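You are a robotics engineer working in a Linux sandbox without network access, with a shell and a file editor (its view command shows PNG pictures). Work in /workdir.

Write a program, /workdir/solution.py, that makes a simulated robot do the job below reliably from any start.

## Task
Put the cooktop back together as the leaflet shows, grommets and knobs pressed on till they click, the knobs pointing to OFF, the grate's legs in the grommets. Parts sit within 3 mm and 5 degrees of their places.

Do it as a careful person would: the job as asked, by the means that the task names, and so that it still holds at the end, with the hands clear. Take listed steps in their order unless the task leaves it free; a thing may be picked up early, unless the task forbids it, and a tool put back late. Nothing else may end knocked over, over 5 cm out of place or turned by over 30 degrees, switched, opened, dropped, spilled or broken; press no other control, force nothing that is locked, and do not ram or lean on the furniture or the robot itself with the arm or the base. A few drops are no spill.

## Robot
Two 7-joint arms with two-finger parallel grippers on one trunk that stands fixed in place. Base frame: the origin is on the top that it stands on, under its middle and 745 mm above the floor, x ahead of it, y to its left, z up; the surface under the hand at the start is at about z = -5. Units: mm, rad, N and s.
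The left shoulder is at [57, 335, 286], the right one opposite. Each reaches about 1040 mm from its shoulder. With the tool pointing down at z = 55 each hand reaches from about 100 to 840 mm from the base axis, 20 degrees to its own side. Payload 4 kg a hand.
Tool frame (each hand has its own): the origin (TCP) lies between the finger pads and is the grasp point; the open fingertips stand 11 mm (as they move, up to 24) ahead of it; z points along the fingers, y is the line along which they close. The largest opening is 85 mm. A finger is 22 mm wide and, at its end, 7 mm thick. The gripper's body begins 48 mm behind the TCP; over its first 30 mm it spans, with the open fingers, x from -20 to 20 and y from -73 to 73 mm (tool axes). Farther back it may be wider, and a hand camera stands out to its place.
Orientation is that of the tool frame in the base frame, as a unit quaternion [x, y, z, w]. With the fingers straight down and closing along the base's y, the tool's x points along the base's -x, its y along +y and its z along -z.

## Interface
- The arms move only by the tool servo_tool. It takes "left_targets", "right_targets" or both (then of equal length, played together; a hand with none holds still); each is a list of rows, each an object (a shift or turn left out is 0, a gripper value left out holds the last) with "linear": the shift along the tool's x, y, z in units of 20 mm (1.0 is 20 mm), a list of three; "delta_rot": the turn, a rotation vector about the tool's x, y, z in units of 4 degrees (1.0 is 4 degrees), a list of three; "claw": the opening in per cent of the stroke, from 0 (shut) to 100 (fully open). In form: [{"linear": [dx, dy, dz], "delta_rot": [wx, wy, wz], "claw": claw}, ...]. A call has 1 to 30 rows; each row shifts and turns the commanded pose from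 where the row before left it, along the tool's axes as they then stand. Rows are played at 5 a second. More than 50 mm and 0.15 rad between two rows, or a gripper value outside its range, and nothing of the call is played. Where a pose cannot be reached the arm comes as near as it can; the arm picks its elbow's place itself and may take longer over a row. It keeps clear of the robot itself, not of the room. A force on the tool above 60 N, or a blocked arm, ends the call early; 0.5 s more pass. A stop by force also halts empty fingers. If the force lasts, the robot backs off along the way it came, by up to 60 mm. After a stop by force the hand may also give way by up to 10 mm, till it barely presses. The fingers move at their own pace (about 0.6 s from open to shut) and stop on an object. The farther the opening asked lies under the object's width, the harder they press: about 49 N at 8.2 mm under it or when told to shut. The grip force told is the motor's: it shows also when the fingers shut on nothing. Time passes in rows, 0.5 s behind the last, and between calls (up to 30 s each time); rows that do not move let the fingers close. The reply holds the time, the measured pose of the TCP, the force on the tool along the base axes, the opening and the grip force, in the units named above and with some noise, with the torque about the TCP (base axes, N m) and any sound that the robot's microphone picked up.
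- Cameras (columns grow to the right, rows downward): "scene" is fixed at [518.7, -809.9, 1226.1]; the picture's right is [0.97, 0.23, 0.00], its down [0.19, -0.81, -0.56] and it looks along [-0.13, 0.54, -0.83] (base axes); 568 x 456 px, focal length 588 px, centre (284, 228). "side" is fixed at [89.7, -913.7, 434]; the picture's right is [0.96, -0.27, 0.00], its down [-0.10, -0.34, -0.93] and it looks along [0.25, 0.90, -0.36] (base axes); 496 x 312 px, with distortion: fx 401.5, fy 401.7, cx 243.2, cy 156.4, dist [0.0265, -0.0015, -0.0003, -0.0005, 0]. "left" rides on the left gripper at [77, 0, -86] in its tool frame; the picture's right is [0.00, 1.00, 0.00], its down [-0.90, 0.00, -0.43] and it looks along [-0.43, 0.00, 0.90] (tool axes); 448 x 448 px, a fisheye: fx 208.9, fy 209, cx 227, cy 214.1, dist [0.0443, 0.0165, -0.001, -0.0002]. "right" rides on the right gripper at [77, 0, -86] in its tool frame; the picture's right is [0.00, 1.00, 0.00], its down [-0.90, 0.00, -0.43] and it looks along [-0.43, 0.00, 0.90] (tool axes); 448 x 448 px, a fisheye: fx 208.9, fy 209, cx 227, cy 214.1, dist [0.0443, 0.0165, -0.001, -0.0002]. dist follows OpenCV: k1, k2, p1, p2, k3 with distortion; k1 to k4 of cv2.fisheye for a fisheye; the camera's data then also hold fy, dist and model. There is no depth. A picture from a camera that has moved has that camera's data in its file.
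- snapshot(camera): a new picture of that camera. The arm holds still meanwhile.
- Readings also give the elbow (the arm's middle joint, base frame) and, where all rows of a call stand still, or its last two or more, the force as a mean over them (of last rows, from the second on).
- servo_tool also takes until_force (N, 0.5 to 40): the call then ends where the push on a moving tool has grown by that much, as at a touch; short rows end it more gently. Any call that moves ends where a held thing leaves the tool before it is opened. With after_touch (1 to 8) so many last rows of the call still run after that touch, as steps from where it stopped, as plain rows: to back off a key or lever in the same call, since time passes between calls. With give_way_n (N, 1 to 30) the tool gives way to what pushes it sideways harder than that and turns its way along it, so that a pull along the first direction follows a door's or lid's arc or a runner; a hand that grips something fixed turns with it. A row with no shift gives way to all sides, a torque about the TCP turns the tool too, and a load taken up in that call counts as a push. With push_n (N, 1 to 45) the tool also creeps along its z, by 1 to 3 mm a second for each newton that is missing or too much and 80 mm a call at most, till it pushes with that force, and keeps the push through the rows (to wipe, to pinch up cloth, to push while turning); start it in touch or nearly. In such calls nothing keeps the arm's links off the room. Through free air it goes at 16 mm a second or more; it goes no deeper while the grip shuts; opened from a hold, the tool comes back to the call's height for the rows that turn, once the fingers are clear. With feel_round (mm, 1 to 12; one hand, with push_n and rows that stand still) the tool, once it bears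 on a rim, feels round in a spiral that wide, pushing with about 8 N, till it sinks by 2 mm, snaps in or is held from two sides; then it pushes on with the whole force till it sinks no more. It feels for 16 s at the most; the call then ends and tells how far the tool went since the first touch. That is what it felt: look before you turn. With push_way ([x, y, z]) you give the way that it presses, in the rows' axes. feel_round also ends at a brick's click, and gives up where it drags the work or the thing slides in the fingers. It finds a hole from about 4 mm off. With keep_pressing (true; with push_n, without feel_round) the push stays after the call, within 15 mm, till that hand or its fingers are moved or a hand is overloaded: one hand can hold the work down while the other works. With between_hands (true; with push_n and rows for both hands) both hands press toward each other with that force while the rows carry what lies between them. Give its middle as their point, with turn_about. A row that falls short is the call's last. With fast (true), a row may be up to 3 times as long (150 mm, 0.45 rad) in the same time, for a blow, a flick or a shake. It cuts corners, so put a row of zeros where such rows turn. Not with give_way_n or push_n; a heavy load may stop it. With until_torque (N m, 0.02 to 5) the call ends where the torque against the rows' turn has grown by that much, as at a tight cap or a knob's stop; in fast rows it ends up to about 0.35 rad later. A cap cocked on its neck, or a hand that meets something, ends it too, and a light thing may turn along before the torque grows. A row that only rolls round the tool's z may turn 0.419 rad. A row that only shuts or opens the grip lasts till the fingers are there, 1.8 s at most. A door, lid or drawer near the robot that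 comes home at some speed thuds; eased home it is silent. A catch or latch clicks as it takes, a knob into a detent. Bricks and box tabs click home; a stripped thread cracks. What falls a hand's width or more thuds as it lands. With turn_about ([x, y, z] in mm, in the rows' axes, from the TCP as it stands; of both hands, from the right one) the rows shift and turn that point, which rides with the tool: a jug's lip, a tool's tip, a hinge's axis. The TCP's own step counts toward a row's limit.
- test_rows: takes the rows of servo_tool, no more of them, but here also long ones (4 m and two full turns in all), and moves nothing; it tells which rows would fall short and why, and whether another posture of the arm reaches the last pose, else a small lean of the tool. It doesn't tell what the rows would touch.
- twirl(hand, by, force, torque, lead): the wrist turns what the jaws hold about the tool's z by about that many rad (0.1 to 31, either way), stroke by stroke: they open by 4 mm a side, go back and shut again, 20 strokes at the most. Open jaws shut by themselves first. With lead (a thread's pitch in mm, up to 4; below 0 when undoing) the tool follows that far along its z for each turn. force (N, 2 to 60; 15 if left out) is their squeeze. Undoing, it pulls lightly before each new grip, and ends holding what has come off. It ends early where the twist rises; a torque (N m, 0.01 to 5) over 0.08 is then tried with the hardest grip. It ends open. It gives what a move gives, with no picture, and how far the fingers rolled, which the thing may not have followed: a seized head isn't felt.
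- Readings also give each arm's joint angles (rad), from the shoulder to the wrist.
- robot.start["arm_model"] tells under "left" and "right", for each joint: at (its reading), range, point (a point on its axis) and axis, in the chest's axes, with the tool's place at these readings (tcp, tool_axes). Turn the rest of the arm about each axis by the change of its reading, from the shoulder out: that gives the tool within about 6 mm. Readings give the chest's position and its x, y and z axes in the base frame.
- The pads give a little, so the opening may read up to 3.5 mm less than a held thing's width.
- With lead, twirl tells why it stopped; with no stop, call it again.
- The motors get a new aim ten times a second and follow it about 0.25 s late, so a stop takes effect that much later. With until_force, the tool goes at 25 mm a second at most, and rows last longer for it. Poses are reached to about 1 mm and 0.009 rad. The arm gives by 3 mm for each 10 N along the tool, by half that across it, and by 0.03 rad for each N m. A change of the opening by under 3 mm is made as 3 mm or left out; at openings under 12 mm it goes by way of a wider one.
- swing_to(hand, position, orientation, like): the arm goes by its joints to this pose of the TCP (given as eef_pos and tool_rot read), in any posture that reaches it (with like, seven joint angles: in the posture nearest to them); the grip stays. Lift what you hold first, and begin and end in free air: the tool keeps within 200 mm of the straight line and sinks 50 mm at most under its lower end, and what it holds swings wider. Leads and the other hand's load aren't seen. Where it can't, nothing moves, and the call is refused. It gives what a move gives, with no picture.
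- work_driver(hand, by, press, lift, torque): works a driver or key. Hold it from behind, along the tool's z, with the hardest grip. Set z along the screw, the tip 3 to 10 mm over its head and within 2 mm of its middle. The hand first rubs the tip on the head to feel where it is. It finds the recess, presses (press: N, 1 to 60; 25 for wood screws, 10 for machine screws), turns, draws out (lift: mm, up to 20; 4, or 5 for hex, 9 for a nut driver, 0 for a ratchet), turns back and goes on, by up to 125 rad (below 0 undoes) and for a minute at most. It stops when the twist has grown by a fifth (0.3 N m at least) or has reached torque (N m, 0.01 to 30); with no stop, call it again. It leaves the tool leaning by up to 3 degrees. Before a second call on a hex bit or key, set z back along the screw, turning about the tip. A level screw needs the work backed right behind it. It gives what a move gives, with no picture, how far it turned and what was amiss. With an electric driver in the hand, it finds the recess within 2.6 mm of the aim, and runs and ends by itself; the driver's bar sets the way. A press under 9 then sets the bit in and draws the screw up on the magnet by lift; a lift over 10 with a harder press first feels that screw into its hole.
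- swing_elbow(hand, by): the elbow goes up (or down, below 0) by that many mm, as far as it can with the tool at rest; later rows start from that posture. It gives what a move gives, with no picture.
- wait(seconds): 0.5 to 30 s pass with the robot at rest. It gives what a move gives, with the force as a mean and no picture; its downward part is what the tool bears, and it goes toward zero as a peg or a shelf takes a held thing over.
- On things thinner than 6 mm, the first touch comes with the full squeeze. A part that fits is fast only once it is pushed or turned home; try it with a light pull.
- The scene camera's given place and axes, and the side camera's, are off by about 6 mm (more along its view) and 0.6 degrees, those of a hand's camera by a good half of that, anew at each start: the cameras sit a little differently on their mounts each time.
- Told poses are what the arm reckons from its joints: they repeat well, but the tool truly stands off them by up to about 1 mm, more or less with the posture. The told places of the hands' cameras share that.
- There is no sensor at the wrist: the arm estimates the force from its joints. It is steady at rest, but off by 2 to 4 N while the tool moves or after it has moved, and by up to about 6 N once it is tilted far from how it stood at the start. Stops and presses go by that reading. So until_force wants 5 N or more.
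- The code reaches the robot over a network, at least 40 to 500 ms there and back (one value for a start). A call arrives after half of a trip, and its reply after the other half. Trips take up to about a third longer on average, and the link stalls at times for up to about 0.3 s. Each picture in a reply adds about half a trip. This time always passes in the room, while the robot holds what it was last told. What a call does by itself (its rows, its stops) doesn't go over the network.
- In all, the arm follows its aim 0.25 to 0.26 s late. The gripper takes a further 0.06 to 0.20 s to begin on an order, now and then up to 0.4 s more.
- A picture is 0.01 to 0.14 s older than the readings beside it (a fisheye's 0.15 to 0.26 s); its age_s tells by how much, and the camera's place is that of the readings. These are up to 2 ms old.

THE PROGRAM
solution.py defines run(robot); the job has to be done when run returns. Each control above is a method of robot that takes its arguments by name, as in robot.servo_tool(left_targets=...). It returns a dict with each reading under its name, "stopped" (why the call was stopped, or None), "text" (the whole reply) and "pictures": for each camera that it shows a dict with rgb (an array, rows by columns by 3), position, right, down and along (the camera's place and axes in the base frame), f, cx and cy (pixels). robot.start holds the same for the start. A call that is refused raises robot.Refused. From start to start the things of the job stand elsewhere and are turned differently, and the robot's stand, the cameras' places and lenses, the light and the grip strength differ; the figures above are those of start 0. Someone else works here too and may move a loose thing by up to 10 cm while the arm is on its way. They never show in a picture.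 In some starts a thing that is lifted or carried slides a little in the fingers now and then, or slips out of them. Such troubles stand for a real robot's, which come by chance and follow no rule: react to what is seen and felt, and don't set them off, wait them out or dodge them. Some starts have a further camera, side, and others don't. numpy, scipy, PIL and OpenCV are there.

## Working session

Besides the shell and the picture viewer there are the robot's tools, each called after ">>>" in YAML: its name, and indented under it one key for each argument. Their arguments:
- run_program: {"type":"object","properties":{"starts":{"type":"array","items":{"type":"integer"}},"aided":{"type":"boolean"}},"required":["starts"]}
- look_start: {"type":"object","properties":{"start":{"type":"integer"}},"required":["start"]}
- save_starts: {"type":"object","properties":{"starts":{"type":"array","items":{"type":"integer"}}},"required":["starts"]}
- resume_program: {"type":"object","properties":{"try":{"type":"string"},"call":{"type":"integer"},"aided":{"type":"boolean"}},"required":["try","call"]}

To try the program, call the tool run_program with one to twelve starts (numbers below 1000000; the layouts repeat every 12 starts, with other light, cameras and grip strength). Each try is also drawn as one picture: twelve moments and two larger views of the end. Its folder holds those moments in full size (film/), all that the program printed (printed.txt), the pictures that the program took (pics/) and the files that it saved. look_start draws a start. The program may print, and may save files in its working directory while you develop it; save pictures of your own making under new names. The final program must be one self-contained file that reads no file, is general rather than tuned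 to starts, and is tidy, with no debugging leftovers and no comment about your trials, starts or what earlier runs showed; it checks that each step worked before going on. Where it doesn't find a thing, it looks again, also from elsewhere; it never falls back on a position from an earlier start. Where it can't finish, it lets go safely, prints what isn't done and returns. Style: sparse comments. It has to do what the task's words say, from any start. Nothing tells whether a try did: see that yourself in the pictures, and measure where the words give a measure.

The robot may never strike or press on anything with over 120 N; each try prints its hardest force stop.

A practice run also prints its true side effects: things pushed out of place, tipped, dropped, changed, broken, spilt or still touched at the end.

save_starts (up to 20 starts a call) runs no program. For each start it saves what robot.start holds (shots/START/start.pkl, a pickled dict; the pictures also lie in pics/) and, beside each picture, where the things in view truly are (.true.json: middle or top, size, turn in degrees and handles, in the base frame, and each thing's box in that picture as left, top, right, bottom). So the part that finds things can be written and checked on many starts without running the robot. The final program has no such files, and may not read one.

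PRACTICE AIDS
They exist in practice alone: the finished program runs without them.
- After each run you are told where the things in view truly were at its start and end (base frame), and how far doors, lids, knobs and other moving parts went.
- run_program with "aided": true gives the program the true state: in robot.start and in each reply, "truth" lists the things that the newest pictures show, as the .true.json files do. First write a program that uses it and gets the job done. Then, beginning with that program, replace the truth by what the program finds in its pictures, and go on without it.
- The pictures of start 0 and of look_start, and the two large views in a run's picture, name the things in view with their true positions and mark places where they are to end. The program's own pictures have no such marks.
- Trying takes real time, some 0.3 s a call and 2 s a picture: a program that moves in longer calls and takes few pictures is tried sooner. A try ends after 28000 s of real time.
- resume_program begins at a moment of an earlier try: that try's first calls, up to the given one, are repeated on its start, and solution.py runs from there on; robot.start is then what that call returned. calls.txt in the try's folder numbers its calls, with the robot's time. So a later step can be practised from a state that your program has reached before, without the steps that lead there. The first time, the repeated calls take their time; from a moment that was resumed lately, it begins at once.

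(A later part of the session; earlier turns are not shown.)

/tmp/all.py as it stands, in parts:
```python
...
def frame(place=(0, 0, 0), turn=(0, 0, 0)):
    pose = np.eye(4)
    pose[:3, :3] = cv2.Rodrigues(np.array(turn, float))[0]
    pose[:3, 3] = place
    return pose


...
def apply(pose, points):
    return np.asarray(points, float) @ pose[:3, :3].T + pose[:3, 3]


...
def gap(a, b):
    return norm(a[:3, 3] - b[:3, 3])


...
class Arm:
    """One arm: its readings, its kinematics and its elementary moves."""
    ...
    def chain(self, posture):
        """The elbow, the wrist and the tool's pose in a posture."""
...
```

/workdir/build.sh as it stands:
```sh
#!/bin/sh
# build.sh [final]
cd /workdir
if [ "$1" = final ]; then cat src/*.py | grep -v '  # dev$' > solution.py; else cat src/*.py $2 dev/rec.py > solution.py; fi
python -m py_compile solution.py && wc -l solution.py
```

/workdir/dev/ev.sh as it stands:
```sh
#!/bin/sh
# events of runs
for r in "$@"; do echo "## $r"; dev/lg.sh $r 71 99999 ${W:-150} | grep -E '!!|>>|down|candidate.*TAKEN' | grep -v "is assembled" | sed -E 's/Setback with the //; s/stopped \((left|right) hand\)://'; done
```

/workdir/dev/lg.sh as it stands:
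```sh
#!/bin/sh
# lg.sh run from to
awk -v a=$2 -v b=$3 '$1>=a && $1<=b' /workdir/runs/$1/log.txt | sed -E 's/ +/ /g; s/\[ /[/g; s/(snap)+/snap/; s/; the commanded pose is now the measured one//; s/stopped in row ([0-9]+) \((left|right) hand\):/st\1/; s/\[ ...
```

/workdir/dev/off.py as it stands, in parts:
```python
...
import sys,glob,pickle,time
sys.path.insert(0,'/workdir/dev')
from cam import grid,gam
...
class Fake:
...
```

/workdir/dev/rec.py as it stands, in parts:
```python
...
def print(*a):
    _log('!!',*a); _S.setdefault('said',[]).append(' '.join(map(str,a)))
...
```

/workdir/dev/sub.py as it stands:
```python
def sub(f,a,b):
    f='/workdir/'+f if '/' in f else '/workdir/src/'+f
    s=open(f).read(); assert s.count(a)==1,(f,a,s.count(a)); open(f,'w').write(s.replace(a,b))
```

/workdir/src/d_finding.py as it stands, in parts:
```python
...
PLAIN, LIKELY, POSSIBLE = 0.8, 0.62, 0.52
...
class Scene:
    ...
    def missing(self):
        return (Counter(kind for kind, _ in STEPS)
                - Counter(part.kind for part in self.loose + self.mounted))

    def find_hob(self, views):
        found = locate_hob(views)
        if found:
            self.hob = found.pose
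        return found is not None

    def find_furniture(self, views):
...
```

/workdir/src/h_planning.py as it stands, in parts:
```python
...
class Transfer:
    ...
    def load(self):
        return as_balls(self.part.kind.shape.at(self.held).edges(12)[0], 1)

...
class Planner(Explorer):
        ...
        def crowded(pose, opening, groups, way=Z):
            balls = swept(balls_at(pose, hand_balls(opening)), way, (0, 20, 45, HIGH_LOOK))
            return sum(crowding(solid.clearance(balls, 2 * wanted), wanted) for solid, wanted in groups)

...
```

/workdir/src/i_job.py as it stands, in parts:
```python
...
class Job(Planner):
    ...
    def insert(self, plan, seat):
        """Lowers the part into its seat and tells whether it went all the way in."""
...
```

>>> run_program:
  starts: [2004,2005,2006,2007,2008,2009,2010,2011,2012,2013,2014,2015]
  aided: true

```text
start 2004: the program ran to its end; ended at 867 s after 519 calls; force stops 0; side effects: none; picture: runs/035_start2004/film.png
truly, at the start (base frame, mm): cooktop middle [307.0, 27.0, 24.0], turned -86.0 degrees; drip ring middle [237.0, -352.0, 5.0], turned 156.0 degrees; large burner crown middle [67.0, -76.0, 8.0], turned -172.0 degrees; large burner cap middle [381.0, -230.0, 2.0], turned -146.0 degrees; drip ring middle [406.0, -376.0, 5.0], turned -52.0 degrees; small burner crown middle [122.0, -221.0, 8.0], turned -73.0 degrees; small burner cap middle [624.0, -294.0, 2.0], turned 116.0 degrees; pan grate middle [379.0, 490.0, 18.0], turned -78.0 degrees; gas knob middle [223.0, 297.0, 9.0], turned 19.0 degrees; gas knob middle [133.0, 247.0, 9.0], turned 17.0 degrees; grate grommet middle [139.0, 135.0, 4.0], turned 159.0 degrees; grate grommet middle [136.0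, 347.0, 4.0], turned 87.0 degrees; grate grommet middle [443.0, 232.0, 4.0], turned -64.0 degrees; grate grommet middle [541.0, 250.0, 4.0], turned 63.0 degrees; grommet block middle [397.0, 271.0, 2.0], turned -86.0 degrees; leaflet middle [609.0, -22.0, 128.0], turned -87.0 degrees
truly, at the end (base frame, mm): cooktop middle [307.0, 27.0, 24.0], turned -86.0 degrees; drip ring middle [326.0, 112.0, 41.0], turned -140.0 degrees; large burner crown middle [327.0, 113.0, 52.0], turned -48.0 degrees; large burner cap middle [327.0, 113.0, 66.0], turned -127.0 degrees; drip ring middle [338.0, -55.0, 41.0], turned 12.0 degrees; small burner crown middle [338.0, -56.0, 52.0], turned -70.0 degrees; small burner cap middle [338.0, -56.0, 66.0], turned -166.0 degrees; pan grate middle [332.0, 29.0, 65.0], turned -86.0 degrees; gas knob middle [225.0, -63.0, 55.0], turned -87.0 degrees; gas knob middle [214.0, 106.0, 55.0], turned -87.0 degrees; grate grommet middle [250.0, 179.0, 42.0], turned -164.0 degrees; grate grommet middle [269.0, -131.0, 42.0], turned -91.0 degrees; grate grommet middle [414.0, -121.0, 42.0], turned -95.0 degrees; grate grommet middle [394.0, 188.0, 42.0], turned 52.0 degrees
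ALL SEATED
3 setbacks; The cooktop is assembled. cpu 103 real 1113

start 2005: the program ran to its end; ended at 752 s after 499 calls; force stops 0; side effects: none; picture: runs/035_start2005/film.png
truly, at the start (base frame, mm): cooktop middle [344.0, 13.0, 27.0], turned -86.0 degrees; drip ring middle [260.0, -372.0, 8.0], turned 165.0 degrees; large burner crown middle [170.0, -81.0, 11.0], turned -66.0 degrees; large burner cap middle [302.0, -224.0, 5.0], turned 3.0 degrees; drip ring middle [429.0, -269.0, 8.0], turned -113.0 degrees; small burner crown middle [528.0, -451.0, 11.0], turned -167.0 degrees; small burner cap middle [575.0, -300.0, 5.0], turned -123.0 degrees; pan grate middle [391.0, 499.0, 21.0], turned -89.0 degrees; gas knob middle [133.0, 83.0, 12.0], turned 151.0 degrees; gas knob middle [486.0, 124.0, 12.0], turned 93.0 degrees; grate grommet middle [153.0, 321.0, 7.0], turned 6.0 degrees; grate grommet middle [190.0, 98.0, 7.0], turned -41.0 degrees; grate grommet middle [457.0, 228.0, 7.0], turned 25.0 degrees; grate grommet middle [553.0, 331.0, 7.0], turned 113.0 degrees; leaflet middle [622.0, 31.0, 131.0], turned -86.0 degrees; grommet block middle [434.0, 257.0, 5.0], turned -86.0 degrees
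truly, at the end (base frame, mm): cooktop middle [344.0, 13.0, 27.0], turned -86.0 degrees; drip ring middle [374.0, -71.0, 44.0], turned -147.0 degrees; large burner crown middle [363.0, 100.0, 55.0], turned -78.0 degrees; large burner cap middle [364.0, 100.0, 69.0], turned 7.0 degrees; drip ring middle [364.0, 99.0, 44.0], turned -50.0 degrees; small burner crown middle [375.0, -70.0, 55.0], turned -119.0 degrees; small burner cap middle [375.0, -70.0, 69.0], turned -89.0 degrees; pan grate middle [369.0, 15.0, 68.0], turned -87.0 degrees; gas knob middle [251.0, 93.0, 58.0], turned -86.0 degrees; gas knob middle [261.0, -77.0, 58.0], turned -87.0 degrees; grate grommet middle [306.0, -144.0, 46.0], turned 56.0 degrees; grate grommet middle [432.0, 174.0, 46.0], turned 19.0 degrees; grate grommet middle [287.0, 165.0, 46.0], turned -5.0 degrees; grate grommet middle [451.0, -135.0, 46.0], turned 70.0 degrees
ALL SEATED
1 setbacks; The cooktop is assembled. cpu 66 real 973

start 2006: the program ran to its end; ended at 853 s after 463 calls; force stops 0; side effects: none; picture: runs/035_start2006/film.png
truly, at the start (base frame, mm): cooktop middle [284.0, 86.0, 22.0], turned -178.0 degrees; drip ring middle [300.0, -299.0, 3.0], turned 106.0 degrees; large burner crown middle [136.0, -162.0, 6.0], turned -76.0 degrees; large burner cap middle [221.0, -117.0, 0.0], turned -101.0 degrees; drip ring middle [472.0, -330.0, 3.0], turned 143.0 degrees; small burner crown middle [455.0, -102.0, 6.0], turned -113.0 degrees; small burner cap middle [496.0, -186.0, 0.0], turned -44.0 degrees; pan grate middle [245.0, 528.0, 15.0], turned -17.0 degrees; gas knob middle [214.0, 339.0, 6.0], turned 106.0 degrees; gas knob middle [264.0, 250.0, 6.0], turned -14.0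 degrees; grate grommet middle [141.0, 249.0, 2.0], turned -81.0 degrees; grate grommet middle [389.0, 295.0, 2.0], turned 8.0 degrees; grate grommet middle [505.0, 456.0, 2.0], turned 88.0 degrees; grate grommet middle [507.0, 411.0, 2.0], turned 69.0 degrees; leaflet middle [610.0, 117.0, 125.0], turned -89.0 degrees; grommet block middle [420.0, 355.0, -1.0], turned -89.0 degrees
truly, at the end (base frame, mm): cooktop middle [284.0, 87.0, 22.0], turned -178.0 degrees; drip ring middle [200.0, 58.0, 39.0], turned 168.0 degrees; large burner crown middle [370.0, 65.0, 50.0], turned -149.0 degrees; large burner cap middle [371.0, 64.0, 64.0], turned -99.0 degrees; drip ring middle [369.0, 64.0, 39.0], turned -171.0 degrees; small burner crown middle [200.0, 59.0, 50.0], turned -66.0 degrees; small burner cap middle [200.0, 58.0, 64.0], turned 2.0 degrees; pan grate middle [285.0, 62.0, 62.0], turned -178.0 degrees; gas knob middle [196.0, 172.0, 52.0], turned -178.0 degrees; gas knob middle [366.0, 178.0, 52.0], turned -178.0 degrees; grate grommet middle [128.0, 129.0, 40.0], turned -19.0 degrees; grate grommet middle [442.0, -5.0, 40.0], turned -31.0 degrees; grate grommet middle [437.0, 140.0, 40.0], turned 44.0 degrees; grate grommet middle [133.0, -16.0, 40.0], turned -51.0 degrees
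ALL SEATED
0 setbacks; The cooktop is assembled. cpu 93 real 1134

start 2007: the program ran to its end; ended at 859 s after 485 calls; force stops 0; side effects: none; picture: runs/035_start2007/film.png
truly, at the start (base frame, mm): cooktop middle [346.0, 219.0, 25.0], turned -96.0 degrees; drip ring middle [163.0, -184.0, 6.0], turned 121.0 degrees; large burner crown middle [152.0, 76.0, 9.0], turned -16.0 degrees; large burner cap middle [456.0, -79.0, 3.0], turned -36.0 degrees; drip ring middle [501.0, -226.0, 6.0], turned 138.0 degrees; small burner crown middle [618.0, -38.0, 9.0], turned 31.0 degrees; small burner cap middle [354.0, -39.0, 3.0], turned -10.0 degrees; pan grate middle [253.0, 633.0, 18.0], turned 167.0 degrees; gas knob middle [172.0, 197.0, 9.0], turned -5.0 degrees; gas knob middle [486.0, 544.0, 9.0], turned -168.0 degrees; grate grommet middle [163.0, 441.0, 5.0], turned 34.0 degrees; grate grommet middle [145.0, 398.0, 5.0], turned 24.0 degrees; grate grommet middle [603.0, 552.0, 5.0], turned 87.0 degrees; grate grommet middle [545.0, 533.0, 5.0], turned -175.0 degrees; grommet block middle [429.0, 465.0, 2.0], turned -89.0 degrees; leaflet middle [614.0, 223.0, 128.0], turned -91.0 degrees
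truly, at the end (base frame, mm): cooktop middle [346.0, 219.0, 25.0], turned -96.0 degrees; drip ring middle [362.0, 132.0, 42.0], turned -168.0 degrees; large burner crown middle [380.0, 300.0, 53.0], turned -88.0 degrees; large burner cap middle [380.0, 301.0, 67.0], turned -57.0 degrees; drip ring middle [381.0, 301.0, 42.0], turned -110.0 degrees; small burner crown middle [362.0, 132.0, 53.0], turned -140.0 degrees; small burner cap middle [362.0, 132.0, 67.0], turned -1.0 degrees; pan grate middle [371.0, 216.0, 65.0], turned 84.0 degrees; gas knob middle [249.0, 144.0, 55.0], turned -96.0 degrees; gas knob middle [268.0, 313.0, 55.0], turned -96.0 degrees; grate grommet middle [316.0, 378.0, 43.0], turned 61.0 degrees; grate grommet middle [282.0, 70.0, 43.0], turned 46.0 degrees; grate grommet middle [426.0, 54.0, 43.0], turned 36.0 degrees; grate grommet middle [460.0, 362.0, 43.0], turned 161.0 degrees
ALL SEATED
1 setbacks; The cooktop is assembled. cpu 74 real 1052

start 2008: the program ran to its end; ended at 731 s after 473 calls; force stops 0; side effects: none; picture: runs/035_start2008/film.png
truly, at the start (base frame, mm): cooktop middle [344.0, 133.0, 29.0], turned -100.0 degrees; drip ring middle [137.0, -165.0, 10.0], turned -92.0 degrees; large burner crown middle [257.0, -231.0, 13.0], turned 122.0 degrees; large burner cap middle [114.0, 45.0, 7.0], turned 35.0 degrees; drip ring middle [477.0, -300.0, 10.0], turned 42.0 degrees; small burner crown middle [572.0, -161.0, 13.0], turned 165.0 degrees; small burner cap middle [280.0, -105.0, 7.0], turned 54.0 degrees; pan grate middle [537.0, 625.0, 22.0], turned -148.0 degrees; gas knob middle [134.0, 183.0, 13.0], turned -37.0 degrees; gas knob middle [266.0, 428.0, 13.0], turned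 127.0 degrees; grate grommet middle [499.0, 355.0, 9.0], turned 58.0 degrees; grate grommet middle [312.0, 541.0, 9.0], turned -41.0 degrees; grate grommet middle [607.0, 417.0, 9.0], turned -142.0 degrees; grate grommet middle [395.0, 352.0, 9.0], turned 97.0 degrees; leaflet middle [640.0, 139.0, 133.0], turned -95.0 degrees; grommet block middle [470.0, 400.0, 6.0], turned -95.0 degrees
truly, at the end (base frame, mm): cooktop middle [344.0, 133.0, 29.0], turned -100.0 degrees; drip ring middle [384.0, 212.0, 46.0], turned -28.0 degrees; large burner crown middle [384.0, 212.0, 57.0], turned 172.0 degrees; large burner cap middle [384.0, 212.0, 71.0], turned 40.0 degrees; drip ring middle [353.0, 44.0, 46.0], turned -15.0 degrees; small burner crown middle [353.0, 45.0, 57.0], turned 125.0 degrees; small burner cap middle [353.0, 45.0, 71.0], turned 74.0 degrees; pan grate middle [368.0, 128.0, 70.0], turned 80.0 degrees; gas knob middle [272.0, 233.0, 59.0], turned -100.0 degrees; gas knob middle [242.0, 65.0, 59.0], turned -100.0 degrees; grate grommet middle [412.0, -37.0, 47.0], turned 5.0 degrees; grate grommet middle [269.0, -11.0, 47.0], turned -143.0 degrees; grate grommet middle [325.0, 294.0, 47.0], turned -171.0 degrees; grate grommet middle [468.0, 268.0, 47.0], turned 70.0 degrees
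ALL SEATED
0 setbacks; The cooktop is assembled. cpu 66 real 868

start 2009: the program ran to its end; ended at 1133 s after 609 calls; force stops 0; side effects: none; picture: runs/035_start2009/film.png
truly, at the start (base frame, mm): cooktop middle [311.0, 10.0, 21.0], turned -94.0 degrees; drip ring middle [203.0, -406.0, 2.0], turned -105.0 degrees; large burner crown middle [106.0, -122.0, 5.0], turned 72.0 degrees; large burner cap middle [184.0, -280.0, -1.0], turned 114.0 degrees; drip ring middle [397.0, -292.0, 2.0], turned 95.0 degrees; small burner crown middle [391.0, -414.0, 5.0], turned 92.0 degrees; small burner cap middle [528.0, -304.0, -1.0], turned -1.0 degrees; pan grate middle [385.0, 476.0, 14.0], turned -35.0 degrees; gas knob middle [86.0, 26.0, 5.0], turned 35.0 degrees; gas knob middle [166.0, 210.0, 5.0], turned -95.0 degrees; grate grommet middle [474.0, 226.0, 1.0], turned 180.0 degrees; grate grommet middle [99.0, 174.0, 1.0], turned 22.0 degrees; grate grommet middle [285.0, 281.0, 1.0], turned 21.0 degrees; grate grommet middle [470.0, 93.0, 1.0], turned -95.0 degrees; leaflet middle [598.0, -44.0, 124.0], turned -92.0 degrees; grommet block middle [335.0, 259.0, -2.0], turned -70.0 degrees
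truly, at the end (base frame, mm): cooktop middle [311.0, 10.0, 21.0], turned -94.0 degrees; drip ring middle [330.0, -76.0, 38.0], turned -2.0 degrees; large burner crown middle [341.0, 93.0, 49.0], turned 98.0 degrees; large burner cap middle [341.0, 93.0, 63.0], turned 155.0 degrees; drip ring middle [342.0, 93.0, 38.0], turned 152.0 degrees; small burner crown middle [331.0, -76.0, 49.0], turned 148.0 degrees; small burner cap middle [331.0, -76.0, 63.0], turned 40.0 degrees; pan grate middle [336.0, 9.0, 61.0], turned -94.0 degrees; gas knob middle [217.0, -69.0, 51.0], turned -94.0 degrees; gas knob middle [228.0, 100.0, 51.0], turned -94.0 degrees; grate grommet middle [418.0, 158.0, 39.0], turned 169.0 degrees; grate grommet middle [273.0, 168.0, 39.0], turned -17.0 degrees; grate grommet middle [253.0, -142.0, 39.0], turned -106.0 degrees; grate grommet middle [398.0, -151.0, 39.0], turned -51.0 degrees
ALL SEATED
2 setbacks; The cooktop is assembled. cpu 89 real 1282

start 2010: the program ran to its end; ended at 1098 s after 587 calls; force stops 0; side effects: none; picture: runs/035_start2010/film.png
truly, at the start (base frame, mm): cooktop middle [250.0, 18.0, 23.0], turned -3.0 degrees; drip ring middle [300.0, -356.0, 4.0], turned -84.0 degrees; large burner crown middle [134.0, -210.0, 7.0], turned 76.0 degrees; large burner cap middle [297.0, -197.0, 1.0], turned -108.0 degrees; drip ring middle [458.0, -373.0, 4.0], turned 47.0 degrees; small burner crown middle [488.0, -185.0, 7.0], turned 42.0 degrees; small burner cap middle [607.0, -212.0, 1.0], turned -111.0 degrees; pan grate middle [446.0, 546.0, 16.0], turned -5.0 degrees; gas knob middle [213.0, 355.0, 7.0], turned 149.0 degrees; gas knob middle [290.0, 240.0, 7.0], turned -127.0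 degrees; grate grommet middle [237.0, 217.0, 3.0], turned -35.0 degrees; grate grommet middle [445.0, 207.0, 3.0], turned -63.0 degrees; grate grommet middle [634.0, 370.0, 3.0], turned -105.0 degrees; grate grommet middle [376.0, 250.0, 3.0], turned -147.0 degrees; grommet block middle [453.0, 314.0, 0.0], turned -91.0 degrees; leaflet middle [621.0, 72.0, 126.0], turned -91.0 degrees
truly, at the end (base frame, mm): cooktop middle [250.0, 18.0, 23.0], turned -3.0 degrees; drip ring middle [167.0, 47.0, 40.0], turned -58.0 degrees; large burner crown middle [167.0, 48.0, 51.0], turned 88.0 degrees; large burner cap middle [167.0, 48.0, 65.0], turned -112.0 degrees; drip ring middle [336.0, 38.0, 40.0], turned 102.0 degrees; small burner crown middle [336.0, 38.0, 51.0], turned 38.0 degrees; small burner cap middle [336.0, 38.0, 65.0], turned -7.0 degrees; pan grate middle [251.0, 44.0, 63.0], turned -3.0 degrees; gas knob middle [330.0, -74.0, 53.0], turned -3.0 degrees; gas knob middle [160.0, -65.0, 53.0], turned -3.0 degrees; grate grommet middle [410.0, 107.0, 41.0], turned -58.0 degrees; grate grommet middle [101.0, 124.0, 41.0], turned -100.0 degrees; grate grommet middle [402.0, -38.0, 41.0], turned -124.0 degrees; grate grommet middle [93.0, -20.0, 41.0], turned 46.0 degrees
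ALL SEATED
1 setbacks; The cooktop is assembled. cpu 181 real 1347

start 2011: the program ran to its end; ended at 800 s after 474 calls; force stops 0; side effects: none; picture: runs/035_start2011/film.png
truly, at the start (base frame, mm): cooktop middle [343.0, 169.0, 21.0], turned -96.0 degrees; drip ring middle [207.0, -182.0, 2.0], turned 36.0 degrees; large burner crown middle [300.0, -64.0, 5.0], turned 92.0 degrees; large burner cap middle [39.0, 130.0, -1.0], turned -119.0 degrees; drip ring middle [364.0, -239.0, 2.0], turned -17.0 degrees; small burner crown middle [395.0, -80.0, 5.0], turned 149.0 degrees; small burner cap middle [514.0, -148.0, -1.0], turned 153.0 degrees; pan grate middle [575.0, 552.0, 14.0], turned 177.0 degrees; gas knob middle [163.0, 113.0, 5.0], turned 96.0 degrees; gas knob middle [194.0, 358.0, 5.0], turned 24.0 degrees; grate grommet middle [259.0, 521.0, 1.0], turned 17.0 degrees; grate grommet middle [251.0, 601.0, 1.0], turned -135.0 degrees; grate grommet middle [508.0, 433.0, 1.0], turned 83.0 degrees; grate grommet middle [494.0, 215.0, 1.0], turned 22.0 degrees; grommet block middle [473.0, 394.0, -2.0], turned -96.0 degrees; leaflet middle [625.0, 124.0, 124.0], turned -100.0 degrees
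truly, at the end (base frame, mm): cooktop middle [343.0, 169.0, 21.0], turned -96.0 degrees; drip ring middle [378.0, 250.0, 38.0], turned 105.0 degrees; large burner crown middle [377.0, 251.0, 49.0], turned 145.0 degrees; large burner cap middle [377.0, 250.0, 63.0], turned -36.0 degrees; drip ring middle [358.0, 80.0, 38.0], turned 5.0 degrees; small burner crown middle [359.0, 82.0, 49.0], turned 157.0 degrees; small burner cap middle [359.0, 81.0, 63.0], turned -138.0 degrees; pan grate middle [367.0, 166.0, 61.0], turned 84.0 degrees; gas knob middle [265.0, 263.0, 51.0], turned -97.0 degrees; gas knob middle [246.0, 94.0, 51.0], turned -96.0 degrees; grate grommet middle [423.0, 4.0, 39.0], turned -72.0 degrees; grate grommet middle [313.0, 328.0, 39.0], turned 174.0 degrees; grate grommet middle [457.0, 312.0, 39.0], turned 76.0 degrees; grate grommet middle [279.0, 20.0, 39.0], turned 47.0 degrees
ALL SEATED
1 setbacks; The cooktop is assembled. cpu 68 real 968

start 2012: the program ran to its end; ended at 754 s after 477 calls; force stops 0; side effects: none; picture: runs/035_start2012/film.png
truly, at the start (base frame, mm): cooktop middle [337.0, -38.0, 28.0], turned -79.0 degrees; drip ring middle [220.0, -395.0, 9.0], turned 28.0 degrees; large burner crown middle [358.0, -383.0, 12.0], turned 6.0 degrees; large burner cap middle [157.0, -158.0, 6.0], turned 133.0 degrees; drip ring middle [516.0, -442.0, 9.0], turned 10.0 degrees; small burner crown middle [422.0, -296.0, 12.0], turned 14.0 degrees; small burner cap middle [507.0, -278.0, 6.0], turned -36.0 degrees; pan grate middle [397.0, 437.0, 21.0], turned -174.0 degrees; gas knob middle [126.0, -66.0, 12.0], turned 170.0 degrees; gas knob middle [185.0, 206.0, 12.0], turned -116.0 degrees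; grate grommet middle [262.0, 233.0, 8.0], turned -85.0 degrees; grate grommet middle [148.0, 289.0, 8.0], turned -97.0 degrees; grate grommet middle [457.0, 255.0, 14.0], turned -100.0 degrees; grate grommet middle [427.0, 194.0, 8.0], turned 96.0 degrees; grommet block middle [435.0, 259.0, 5.0], turned -100.0 degrees; leaflet middle [588.0, 7.0, 131.0], turned -84.0 degrees
truly, at the end (base frame, mm): cooktop middle [337.0, -38.0, 28.0], turned -79.0 degrees; drip ring middle [378.0, -117.0, 45.0], turned 98.0 degrees; large burner crown middle [345.0, 50.0, 56.0], turned 63.0 degrees; large burner cap middle [345.0, 51.0, 70.0], turned 130.0 degrees; drip ring middle [346.0, 50.0, 45.0], turned 81.0 degrees; small burner crown middle [378.0, -117.0, 56.0], turned 40.0 degrees; small burner cap middle [379.0, -116.0, 70.0], turned 6.0 degrees; pan grate middle [362.0, -33.0, 68.0], turned 101.0 degrees; gas knob middle [267.0, -138.0, 58.0], turned -79.0 degrees; gas knob middle [234.0, 28.0, 58.0], turned -79.0 degrees; grate grommet middle [260.0, 105.0, 46.0], turned -91.0 degrees; grate grommet middle [320.0, -199.0, 46.0], turned -74.0 degrees; grate grommet middle [463.0, -171.0, 46.0], turned -138.0 degrees; grate grommet middle [403.0, 133.0, 46.0], turned 94.0 degrees
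ALL SEATED
0 setbacks; The cooktop is assembled. cpu 70 real 985

start 2013: the program ran to its end; ended at 1058 s after 509 calls; force stops 1, the hardest at 60 N; side effects: none; picture: runs/035_start2013/film.png
truly, at the start (base frame, mm): cooktop middle [255.0, 124.0, 27.0], turned -179.0 degrees; drip ring middle [223.0, -313.0, 8.0], turned 159.0 degrees; large burner crown middle [132.0, -175.0, 11.0], turned -12.0 degrees; large burner cap middle [392.0, -87.0, 5.0], turned 38.0 degrees; drip ring middle [509.0, -225.0, 8.0], turned -40.0 degrees; small burner crown middle [276.0, -80.0, 11.0], turned -180.0 degrees; small burner cap middle [330.0, -176.0, 5.0], turned -112.0 degrees; pan grate middle [237.0, 560.0, 21.0], turned 170.0 degrees; gas knob middle [349.0, 281.0, 12.0], turned 162.0 degrees; gas knob middle [228.0, 294.0, 12.0], turned -39.0 degrees; grate grommet middle [438.0, 327.0, 7.0], turned 172.0 degrees; grate grommet middle [471.0, 210.0, 7.0], turned -95.0 degrees; grate grommet middle [486.0, 288.0, 7.0], turned -86.0 degrees; grate grommet middle [407.0, 289.0, 7.0], turned 73.0 degrees; grommet block middle [450.0, 364.0, 5.0], turned -91.0 degrees; leaflet middle [621.0, 125.0, 131.0], turned -91.0 degrees
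truly, at the end (base frame, mm): cooktop middle [255.0, 124.0, 27.0], turned -179.0 degrees; drip ring middle [171.0, 98.0, 44.0], turned -146.0 degrees; large burner crown middle [340.0, 100.0, 55.0], turned 4.0 degrees; large burner cap middle [340.0, 100.0, 69.0], turned 53.0 degrees; drip ring middle [340.0, 100.0, 44.0], turned 1.0 degrees; small burner crown middle [170.0, 98.0, 55.0], turned -180.0 degrees; small burner cap middle [170.0, 97.0, 69.0], turned -126.0 degrees; pan grate middle [255.0, 99.0, 68.0], turned 1.0 degrees; gas knob middle [339.0, 213.0, 58.0], turned -179.0 degrees; gas knob middle [169.0, 211.0, 58.0], turned -179.0 degrees; grate grommet middle [409.0, 174.0, 45.0], turned 140.0 degrees; grate grommet middle [101.0, 25.0, 45.0], turned -113.0 degrees; grate grommet middle [99.0, 170.0, 45.0], turned 90.0 degrees; grate grommet middle [411.0, 29.0, 45.0], turned 54.0 degrees
ALL SEATED
0 setbacks; The cooktop is assembled. cpu 77 real 1222

start 2014: the program ran to its end; ended at 958 s after 622 calls; force stops 0; side effects: none; picture: runs/035_start2014/film.png
truly, at the start (base frame, mm): cooktop middle [325.0, 117.0, 27.0], turned -87.0 degrees; drip ring middle [218.0, -311.0, 8.0], turned -140.0 degrees; large burner crown middle [110.0, -56.0, 11.0], turned 10.0 degrees; large burner cap middle [401.0, -105.0, 5.0], turned -85.0 degrees; drip ring middle [493.0, -331.0, 8.0], turned 53.0 degrees; small burner crown middle [562.0, -152.0, 11.0], turned 52.0 degrees; small burner cap middle [367.0, -224.0, 5.0], turned -152.0 degrees; pan grate middle [317.0, 591.0, 20.0], turned 82.0 degrees; gas knob middle [602.0, 394.0, 11.0], turned -58.0 degrees; gas knob middle [144.0, 115.0, 11.0], turned 18.0 degrees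; grate grommet middle [269.0, 386.0, 7.0], turned 53.0 degrees; grate grommet middle [476.0, 199.0, 7.0], turned 143.0 degrees; grate grommet middle [274.0, 335.0, 7.0], turned -68.0 degrees; grate grommet middle [527.0, 418.0, 7.0], turned 142.0 degrees; leaflet middle [610.0, 123.0, 131.0], turned -86.0 degrees; grommet block middle [420.0, 360.0, 4.0], turned -87.0 degrees
truly, at the end (base frame, mm): cooktop middle [325.0, 117.0, 27.0], turned -88.0 degrees; drip ring middle [354.0, 32.0, 44.0], turned -78.0 degrees; large burner crown middle [346.0, 203.0, 55.0], turned 28.0 degrees; large burner cap middle [346.0, 203.0, 69.0], turned -67.0 degrees; drip ring middle [347.0, 204.0, 44.0], turned 115.0 degrees; small burner crown middle [354.0, 34.0, 55.0], turned 99.0 degrees; small burner cap middle [354.0, 34.0, 69.0], turned -135.0 degrees; pan grate middle [350.0, 118.0, 68.0], turned 92.0 degrees; gas knob middle [241.0, 29.0, 57.0], turned -88.0 degrees; gas knob middle [234.0, 198.0, 57.0], turned -88.0 degrees; grate grommet middle [271.0, 270.0, 45.0], turned 5.0 degrees; grate grommet middle [429.0, -33.0, 45.0], turned 40.0 degrees; grate grommet middle [284.0, -40.0, 45.0], turned -140.0 degrees; grate grommet middle [416.0, 276.0, 45.0], turned 124.0 degrees
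ALL SEATED
2 setbacks; The cooktop is assembled. cpu 134 real 1236

start 2015: the program ran to its end; ended at 894 s after 478 calls; force stops 0; side effects: none; picture: runs/035_start2015/film.png
truly, at the start (base frame, mm): cooktop middle [352.0, 74.0, 28.0], turned -87.0 degrees; drip ring middle [225.0, -341.0, 9.0], turned -88.0 degrees; large burner crown middle [113.0, -209.0, 12.0], turned 8.0 degrees; large burner cap middle [175.0, -74.0, 6.0], turned -160.0 degrees; drip ring middle [393.0, -268.0, 9.0], turned -130.0 degrees; small burner crown middle [536.0, -213.0, 12.0], turned -171.0 degrees; small burner cap middle [600.0, -240.0, 6.0], turned 89.0 degrees; pan grate middle [444.0, 524.0, 21.0], turned -70.0 degrees; gas knob middle [125.0, 101.0, 12.0], turned -10.0 degrees; gas knob middle [130.0, 40.0, 12.0], turned -51.0 degrees; grate grommet middle [60.0, 200.0, 8.0], turned -118.0 degrees; grate grommet middle [241.0, 290.0, 8.0], turned -180.0 degrees; grate grommet middle [222.0, 363.0, 8.0], turned -22.0 degrees; grate grommet middle [614.0, 351.0, 8.0], turned 119.0 degrees; grommet block middle [430.0, 302.0, 5.0], turned -86.0 degrees; leaflet middle [596.0, 59.0, 132.0], turned -86.0 degrees
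truly, at the end (base frame, mm): cooktop middle [352.0, 74.0, 28.0], turned -87.0 degrees; drip ring middle [382.0, -9.0, 45.0], turned 3.0 degrees; large burner crown middle [372.0, 160.0, 56.0], turned 56.0 degrees; large burner cap middle [372.0, 161.0, 70.0], turned -142.0 degrees; drip ring middle [373.0, 160.0, 45.0], turned -53.0 degrees; small burner crown middle [382.0, -9.0, 56.0], turned 164.0 degrees; small burner cap middle [382.0, -9.0, 70.0], turned -148.0 degrees; pan grate middle [377.0, 75.0, 69.0], turned -87.0 degrees; gas knob middle [269.0, -16.0, 58.0], turned -87.0 degrees; gas knob middle [259.0, 154.0, 58.0], turned -87.0 degrees; grate grommet middle [313.0, -84.0, 46.0], turned -43.0 degrees; grate grommet middle [458.0, -76.0, 46.0], turned -110.0 degrees; grate grommet middle [296.0, 226.0, 46.0], turned -75.0 degrees; grate grommet middle [441.0, 234.0, 46.0], turned 110.0 degrees
ALL SEATED
0 setbacks; The cooktop is assembled. cpu 77 real 1114
```

```bash
cd /workdir; for r in runs/035_*; do W=130 dev/ev.sh $(basename $r) | grep -v -e candidate -e ' down '; done
```

```text
## 035_start2004
 177 319 !! grommet: the right arm refused a swing: it found no way there; nothing moved.
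 180 322 !! grommet: the right arm refused a swing: it found no way there; nothing moved.
 196 344 !! grommet: the right arm refused a swing: it found no way there; nothing moved.
## 035_start2005
 401 604 !! grate: it did not lie as expected.
## 035_start2006
## 035_start2007
 201 375 !! grommet: a grommet was no longer in its place.
## 035_start2008
## 035_start2009
 151 315 >> swing_to None  the held thing left the tool
 168 346 !! grommet: the right arm stopped on its way:  the held thing left the tool.
 559 1041 >> swing_to None  the held thing left the tool
 574 1063 !! knob: the right arm stopped on its way:  the held thing left the tool.
## 035_start2010
 381 688 !! small cap: a small cap was no longer in its place.
## 035_start2011
 337 567 !! large cap: a large cap was no longer in its place.
## 035_start2012
## 035_start2013
 209 474 >> servo_tool None st12 the force on the tool passed its limit at 60 N (the readings are from after the stop)
## 035_start2014
 119 221 !! grommet: it did not lie as expected.
 512 776 >> swing_to None  the held thing left the tool
 527 794 !! knob: the right arm stopped on its way:  the held thing left the tool.
## 035_start2015
```

```bash
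cd /workdir && dev/lg.sh 035_start2013 185 222 150; dev/lg.sh 035_start2004 165 215 140 | grep -e ===== -e '!!'; grep -ho "passed its limit at [0-9]* N" runs/0[23]*/log.txt | sort | uniq -c
```

```text
 187 431 pressed w 0.0 g 36.6 F[-5.2 -2.1 25.4] snap h 1.4 true[0.2 0.7 -0.6] tilt 0/0
 188 433 ===== grommet [486.3 287.5 7.6] left yaw -75 lean -15 -> yaw 106 lean -15 open 34 cost 1.3 
 192 439 confirm fit 0.96/1.00 [0.2 -0.6 0. ]  true[-0.4 1.1 -0.6] tilt 0/0
 195 445 confirm fit 0.92/1.00 [0.5 -0.6 0. ]  true[-0.9 1.6 -0.6] tilt 0/0
 198 453 gripped w 13.6 g 13.9 F[-1.2 -1.8 -1. ] snap true[1.6 0.4 -0.2] tilt 0/0
 202 458 held w 13.6 g 13.6 F[0. -1. -0.8] snap true[2.2 0.6 -0. ] tilt 0/0
 207 469 held w 13.6 g 13.7 F[0.1 -2.9 -1.6] true[1.6 -0.2 -0.9] tilt 0/0
 207 469 hob 0.97/0.39 [-0.6, 0.06, -0.03] -0.04
 209 474 >> servo_tool None st12 the force on the tool passed its limit at 60 N (the readings are from after the stop)
 209 474 touch w 17.7 g 30.3 F[-2.7 -2.3 -1. ] st12 h 0.7 true[1.5 0. -0.1] tilt 2/0
 214 482 mounted fit 0.97/1.00 [-0.9 0.7 -0. ] [0. -0. 0.8] true[0.1 -0.4 0.4] tilt 0/0
 222 509 pressed w 0.0 g 37.0 F[0.2 -4.3 22.9] snap h 0.6 true[0.1 -0.4 -0.6] tilt 0/0
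 171 307 ===== grommet [136.3 346.3 4.6] right yaw 165 lean -15 -> yaw -161 lean -15 open 34 cost 2.9 
 177 319 !! Setback with the grommet: the right arm refused a swing: it found no way there; nothing moved.
 177 319 ===== grommet [136.3 346.3 4.6] right yaw 150 lean -30 -> yaw -161 lean -30 open 34 cost 3.3 
 180 322 !! Setback with the grommet: the right arm refused a swing: it found no way there; nothing moved.
 180 322 ===== grommet [136.3 346.3 4.6] right yaw 180 lean -15 -> yaw -161 lean -15 open 34 cost 3.9 
 196 344 !! Setback with the grommet: the right arm refused a swing: it found no way there; nothing moved.
 196 344 ===== grommet [135.9 346.2 4.6] left yaw 0 lean 45 -> yaw -176 lean 45 open 34 cost 4.0 
      4 passed its limit at 60 N
      1 passed its limit at 88 N
```

```bash
cd /workdir && ./build.sh final && awk 'length>100 {print NR": "length}' solution.py | wc -l; awk 'length>105' solution.py; sed -n 1,40p solution.py; cat src/ab_hand.py; grep -n '#' solution.py | cut -c1-130
```

```text
1774 solution.py
30
            doubt += 0.2 * any(other.kind.shiny and norm(other.middle - part.middle) < other.kind.radius + 9
        scores = [(band > 0.17) * min(0.5 + band, PLAIN), bare_crown * PLAIN, (not bare_crown) * PLAIN, 0]
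            guesses += [Part(kind, frame(spot)) for kind in self.missing() if kind.waist for spot in spots]
            poses = [calibrate(group, guess, height_doubt) for group in groups if len(group) > 1] or [guess]
            if scene.find_hob(views) and abs(scene.hob[1, 3] - middle) < 150 and scene.find_furniture(views):
                    cost, opening = min((narrow + crowded(pose, width + more, at_part, way), width + more)
"""Reassembles a two-burner gas cooktop with two arms. Units: mm, rad, N."""
import heapq
import itertools
from collections import Counter
from dataclasses import dataclass

import cv2
import numpy as np
from numpy.linalg import inv, norm
from scipy.spatial.transform import Rotation

PI = np.pi
DEG = PI / 180
X, Y, Z = np.eye(3)


# ---------------------------------------------------------------- geometry

def unit(v):
    return v / (norm(v, axis=-1, keepdims=True) + 1e-12)


def frame(place=(0, 0, 0), turn=(0, 0, 0)):
    pose = np.eye(4)
    pose[:3, :3] = cv2.Rodrigues(np.array(turn, float))[0]
    pose[:3, 3] = place
    return pose


def frame_from(place, y, z):
    pose = frame(place)
    pose[:3, :3] = np.column_stack([np.cross(y, z), y, z])
    return pose


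def apply(pose, points):
    return np.asarray(points, float) @ pose[:3, :3].T + pose[:3, 3]


def turn_of(pose):
# ---------------------------------------------------------------- the hand

CAMERA = np.array([77.0, 0.0, -86.0])
FULL_OPENING = 85.0


def fingertip(opening):
    """How far the fingertips stand ahead of the TCP."""
    return np.sqrt(57.15 ** 2 - (opening / 2 - 4.9) ** 2) - 33.2


def finger_shape(opening):
    """What the hand hides from its own camera, in the tool frame."""
    tip, y = fingertip(opening), opening / 2
    shape = box((0, 0, -68), (44, 150, 40))
    for s in (-1, 1):
        shape += box((0, s * (y + 3.3), tip - 20), (22, 7, 40))
        shape += box((0, s * (y + 7), tip - 28), (22, 13, 43))
        shape += box((0, s * (y + 14), tip - 58), (38, 34, 38))
        shape += box((0, s * (y / 2 + 28), tip / 2 - 58), (38, 58, 28))
    return shape


def hand_balls(opening):
    """Balls that enclose the fingers, the gripper, its cameras and the wrist."""
    tip, y = fingertip(opening), opening / 2
    side = [(x, y + 3.3, tip - 3.2, 3.5) for x in (-8, 0, 8)]
    side += [(x, y + 6.3, tip - back, 8) for x in (-5, 5) for back in (13, 23, 33, 43)]
    side += [(x, y + 14, tip - 54, 17) for x in (-7, 7)]
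    side += [(0, y / 2 + 36, -50, 22), (0, 57, -72, 25), (0, 20, -70, 29), (56, 24, -163, 40)]
    middle = [(82, 0, -100, 31), (55, 0, -113, 20), (0, 0, -309, 62)]
    middle += [(0, 0, z, 52) for z in (-112, -155, -200, -250)]
    return np.vstack([side, np.multiply(side, (1, -1, 1, 1)), middle])


17:# ---------------------------------------------------------------- geometry
186:# ---------------------------------------------------------------- the hand
221:# ---------------------------------------------------------------- the cooktop and its parts
222:# The cooktop's frame lies on its plate between the burners, with y away from the knobs.
223:# A part's frame lies under its middle, with z up as it is mounted.
242:# The leaflet's frame lies in the middle of its lower edge, with x toward the wall.
252:# The table's frame lies at its far right corner, between the wall and a counter.
281:    pose: np.ndarray  # of the tool, in the part's frame
305:    entry: float          # how far above its seat it first meets its counterpart
306:    grips: list           # with which it can be mounted
307:    waist: float = 0.0    # height of its widest section, if the fingers can span that
308:    tilts: tuple = (0,)   # in which it can be set down, in degrees
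309:    turns: int = 24       # how many ways round it fits
311:    squeeze: float = 0.0  # the opening asked for while holding it
312:    marks: tuple = ()     # layers of (shape, tone) on its flat faces
313:    shiny: bool = False   # its sides mirror their surroundings, so only its marks show
314:    walls: Solid = None   # what the fingers meet, if it is hollow
360:# The leaflet's steps in their order: each part and its seat on the cooktop.
405:# ---------------------------------------------------------------- pictures
426:        # Each of these rises from a thing of that tone to its surroundings.
469:            # In a shadow, a black thing differs from the wood mainly by its colour.
489:            # Blur moves an edge toward its darker side.
512:    score: float             # share of the visible outline that lies on an edge
513:    seen: float = 0.0        # share of the outline that is visible in the best view
514:    seen_again: float = 0.0  # and in the second best
573:# ---------------------------------------------------------------- finding things
882:            # The shadow under a crown looks much like a grommet.
1000:# ---------------------------------------------------------------- the arms
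1024:        # A posture is the joint angles with these signs, so that both arms share one model.
1145:# ---------------------------------------------------------------- moving about
1310:# ---------------------------------------------------------------- looking around
1435:# ---------------------------------------------------------------- choosing grips
1447:    way: np.ndarray          # how the hand moves for each mm that it rises from the part's place
1448:    goal: np.ndarray         # the part's pose at the end
1450:    held: np.ndarray = None  # the part's pose in the tool frame, while it is gripped
1565:# ---------------------------------------------------------------- the job
```

```bash
cd /workdir && cat > /tmp/e5.py <<'EOF'
import sys; sys.path.insert(0,'/workdir/dev')
from sub import sub
sub('d_finding.py','''any(other.kind.shiny and norm(other.middle - part.middle) < other.kind.radius + 9
                               for other in self.loose)''','''any(norm(other.middle - part.middle) < other.kind.radius + 9
                               for other in self.loose if other.kind.shiny)''')
sub('d_finding.py','''        scores = [(band > 0.17) * min(0.5 + band, PLAIN), bare_crown * PLAIN, (not bare_crown) * PLAIN, 0]
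''','''        scores = [(band > 0.17) * min(0.5 + band, PLAIN),
                  bare_crown * PLAIN, (not bare_crown) * PLAIN, 0]
''')
sub('d_finding.py','''frame(spot)) for kind in self.missing() if kind.waist for spot in spots]''','''frame(spot))
                        for kind in self.missing() if kind.waist for spot in spots]''')
sub('g_looking.py','''height_doubt) for group in groups if len(group) > 1] or [guess]''','''height_doubt)
                     for group in groups if len(group) > 1] or [guess]''')
sub('g_looking.py','''            if scene.find_hob(views) and abs(scene.hob[1, 3] - middle) < 150 and scene.find_furniture(views):''','''            if (scene.find_hob(views) and abs(scene.hob[1, 3] - middle) < 150
                    and scene.find_furniture(views)):''')
sub('h_planning.py','''min((narrow + crowded(pose, width + more, at_part, way), width + more)
                                        for more, narrow in ((16, 0), (7, 0.5)))''','''min((narrow + crowded(pose, opening, at_part, way), opening)
                                        for opening, narrow in ((width + 16, 0), (width + 7, 0.5)))''')
EOF
python /tmp/e5.py && ./build.sh final && cd dev && python - <<'EOF'
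from off import *
import os
C=Counter();E=[]
for i in os.listdir('/workdir/shots'):
    s=pickle.load(open(f'/workdir/shots/{i}/start.pkl','rb'))
    for h in('left','right'):
        p=s['pictures'][h];a=Arm(Fake(s),h)
        C[tuple(sorted(s['pictures'])),p['rgb'].shape,p.get('model'),len(p['dist'])]+=1
        E.append([*apply(inv(a.pose),p['position']),p['f'],gap(a.chain(a.posture)[2],a.pose),*a.shoulder[:1],abs(a.shoulder[1]),a.shoulder[2],a.pose[2,3]])
print(C);print(np.min(E,0),np.max(E,0))
EOF
```

```text
1778 solution.py
Counter({(('left', 'right', 'scene', 'side'), (448, 448, 3), 'fisheye', 4): 240})
[ 75.3   -0.91 -86.7  208.9    0.72  59.8  329.7  285.5  119.9 ] [ 79.6    0.8  -84.   208.9   18.48  60.3  330.3  286.   363.6 ]
```

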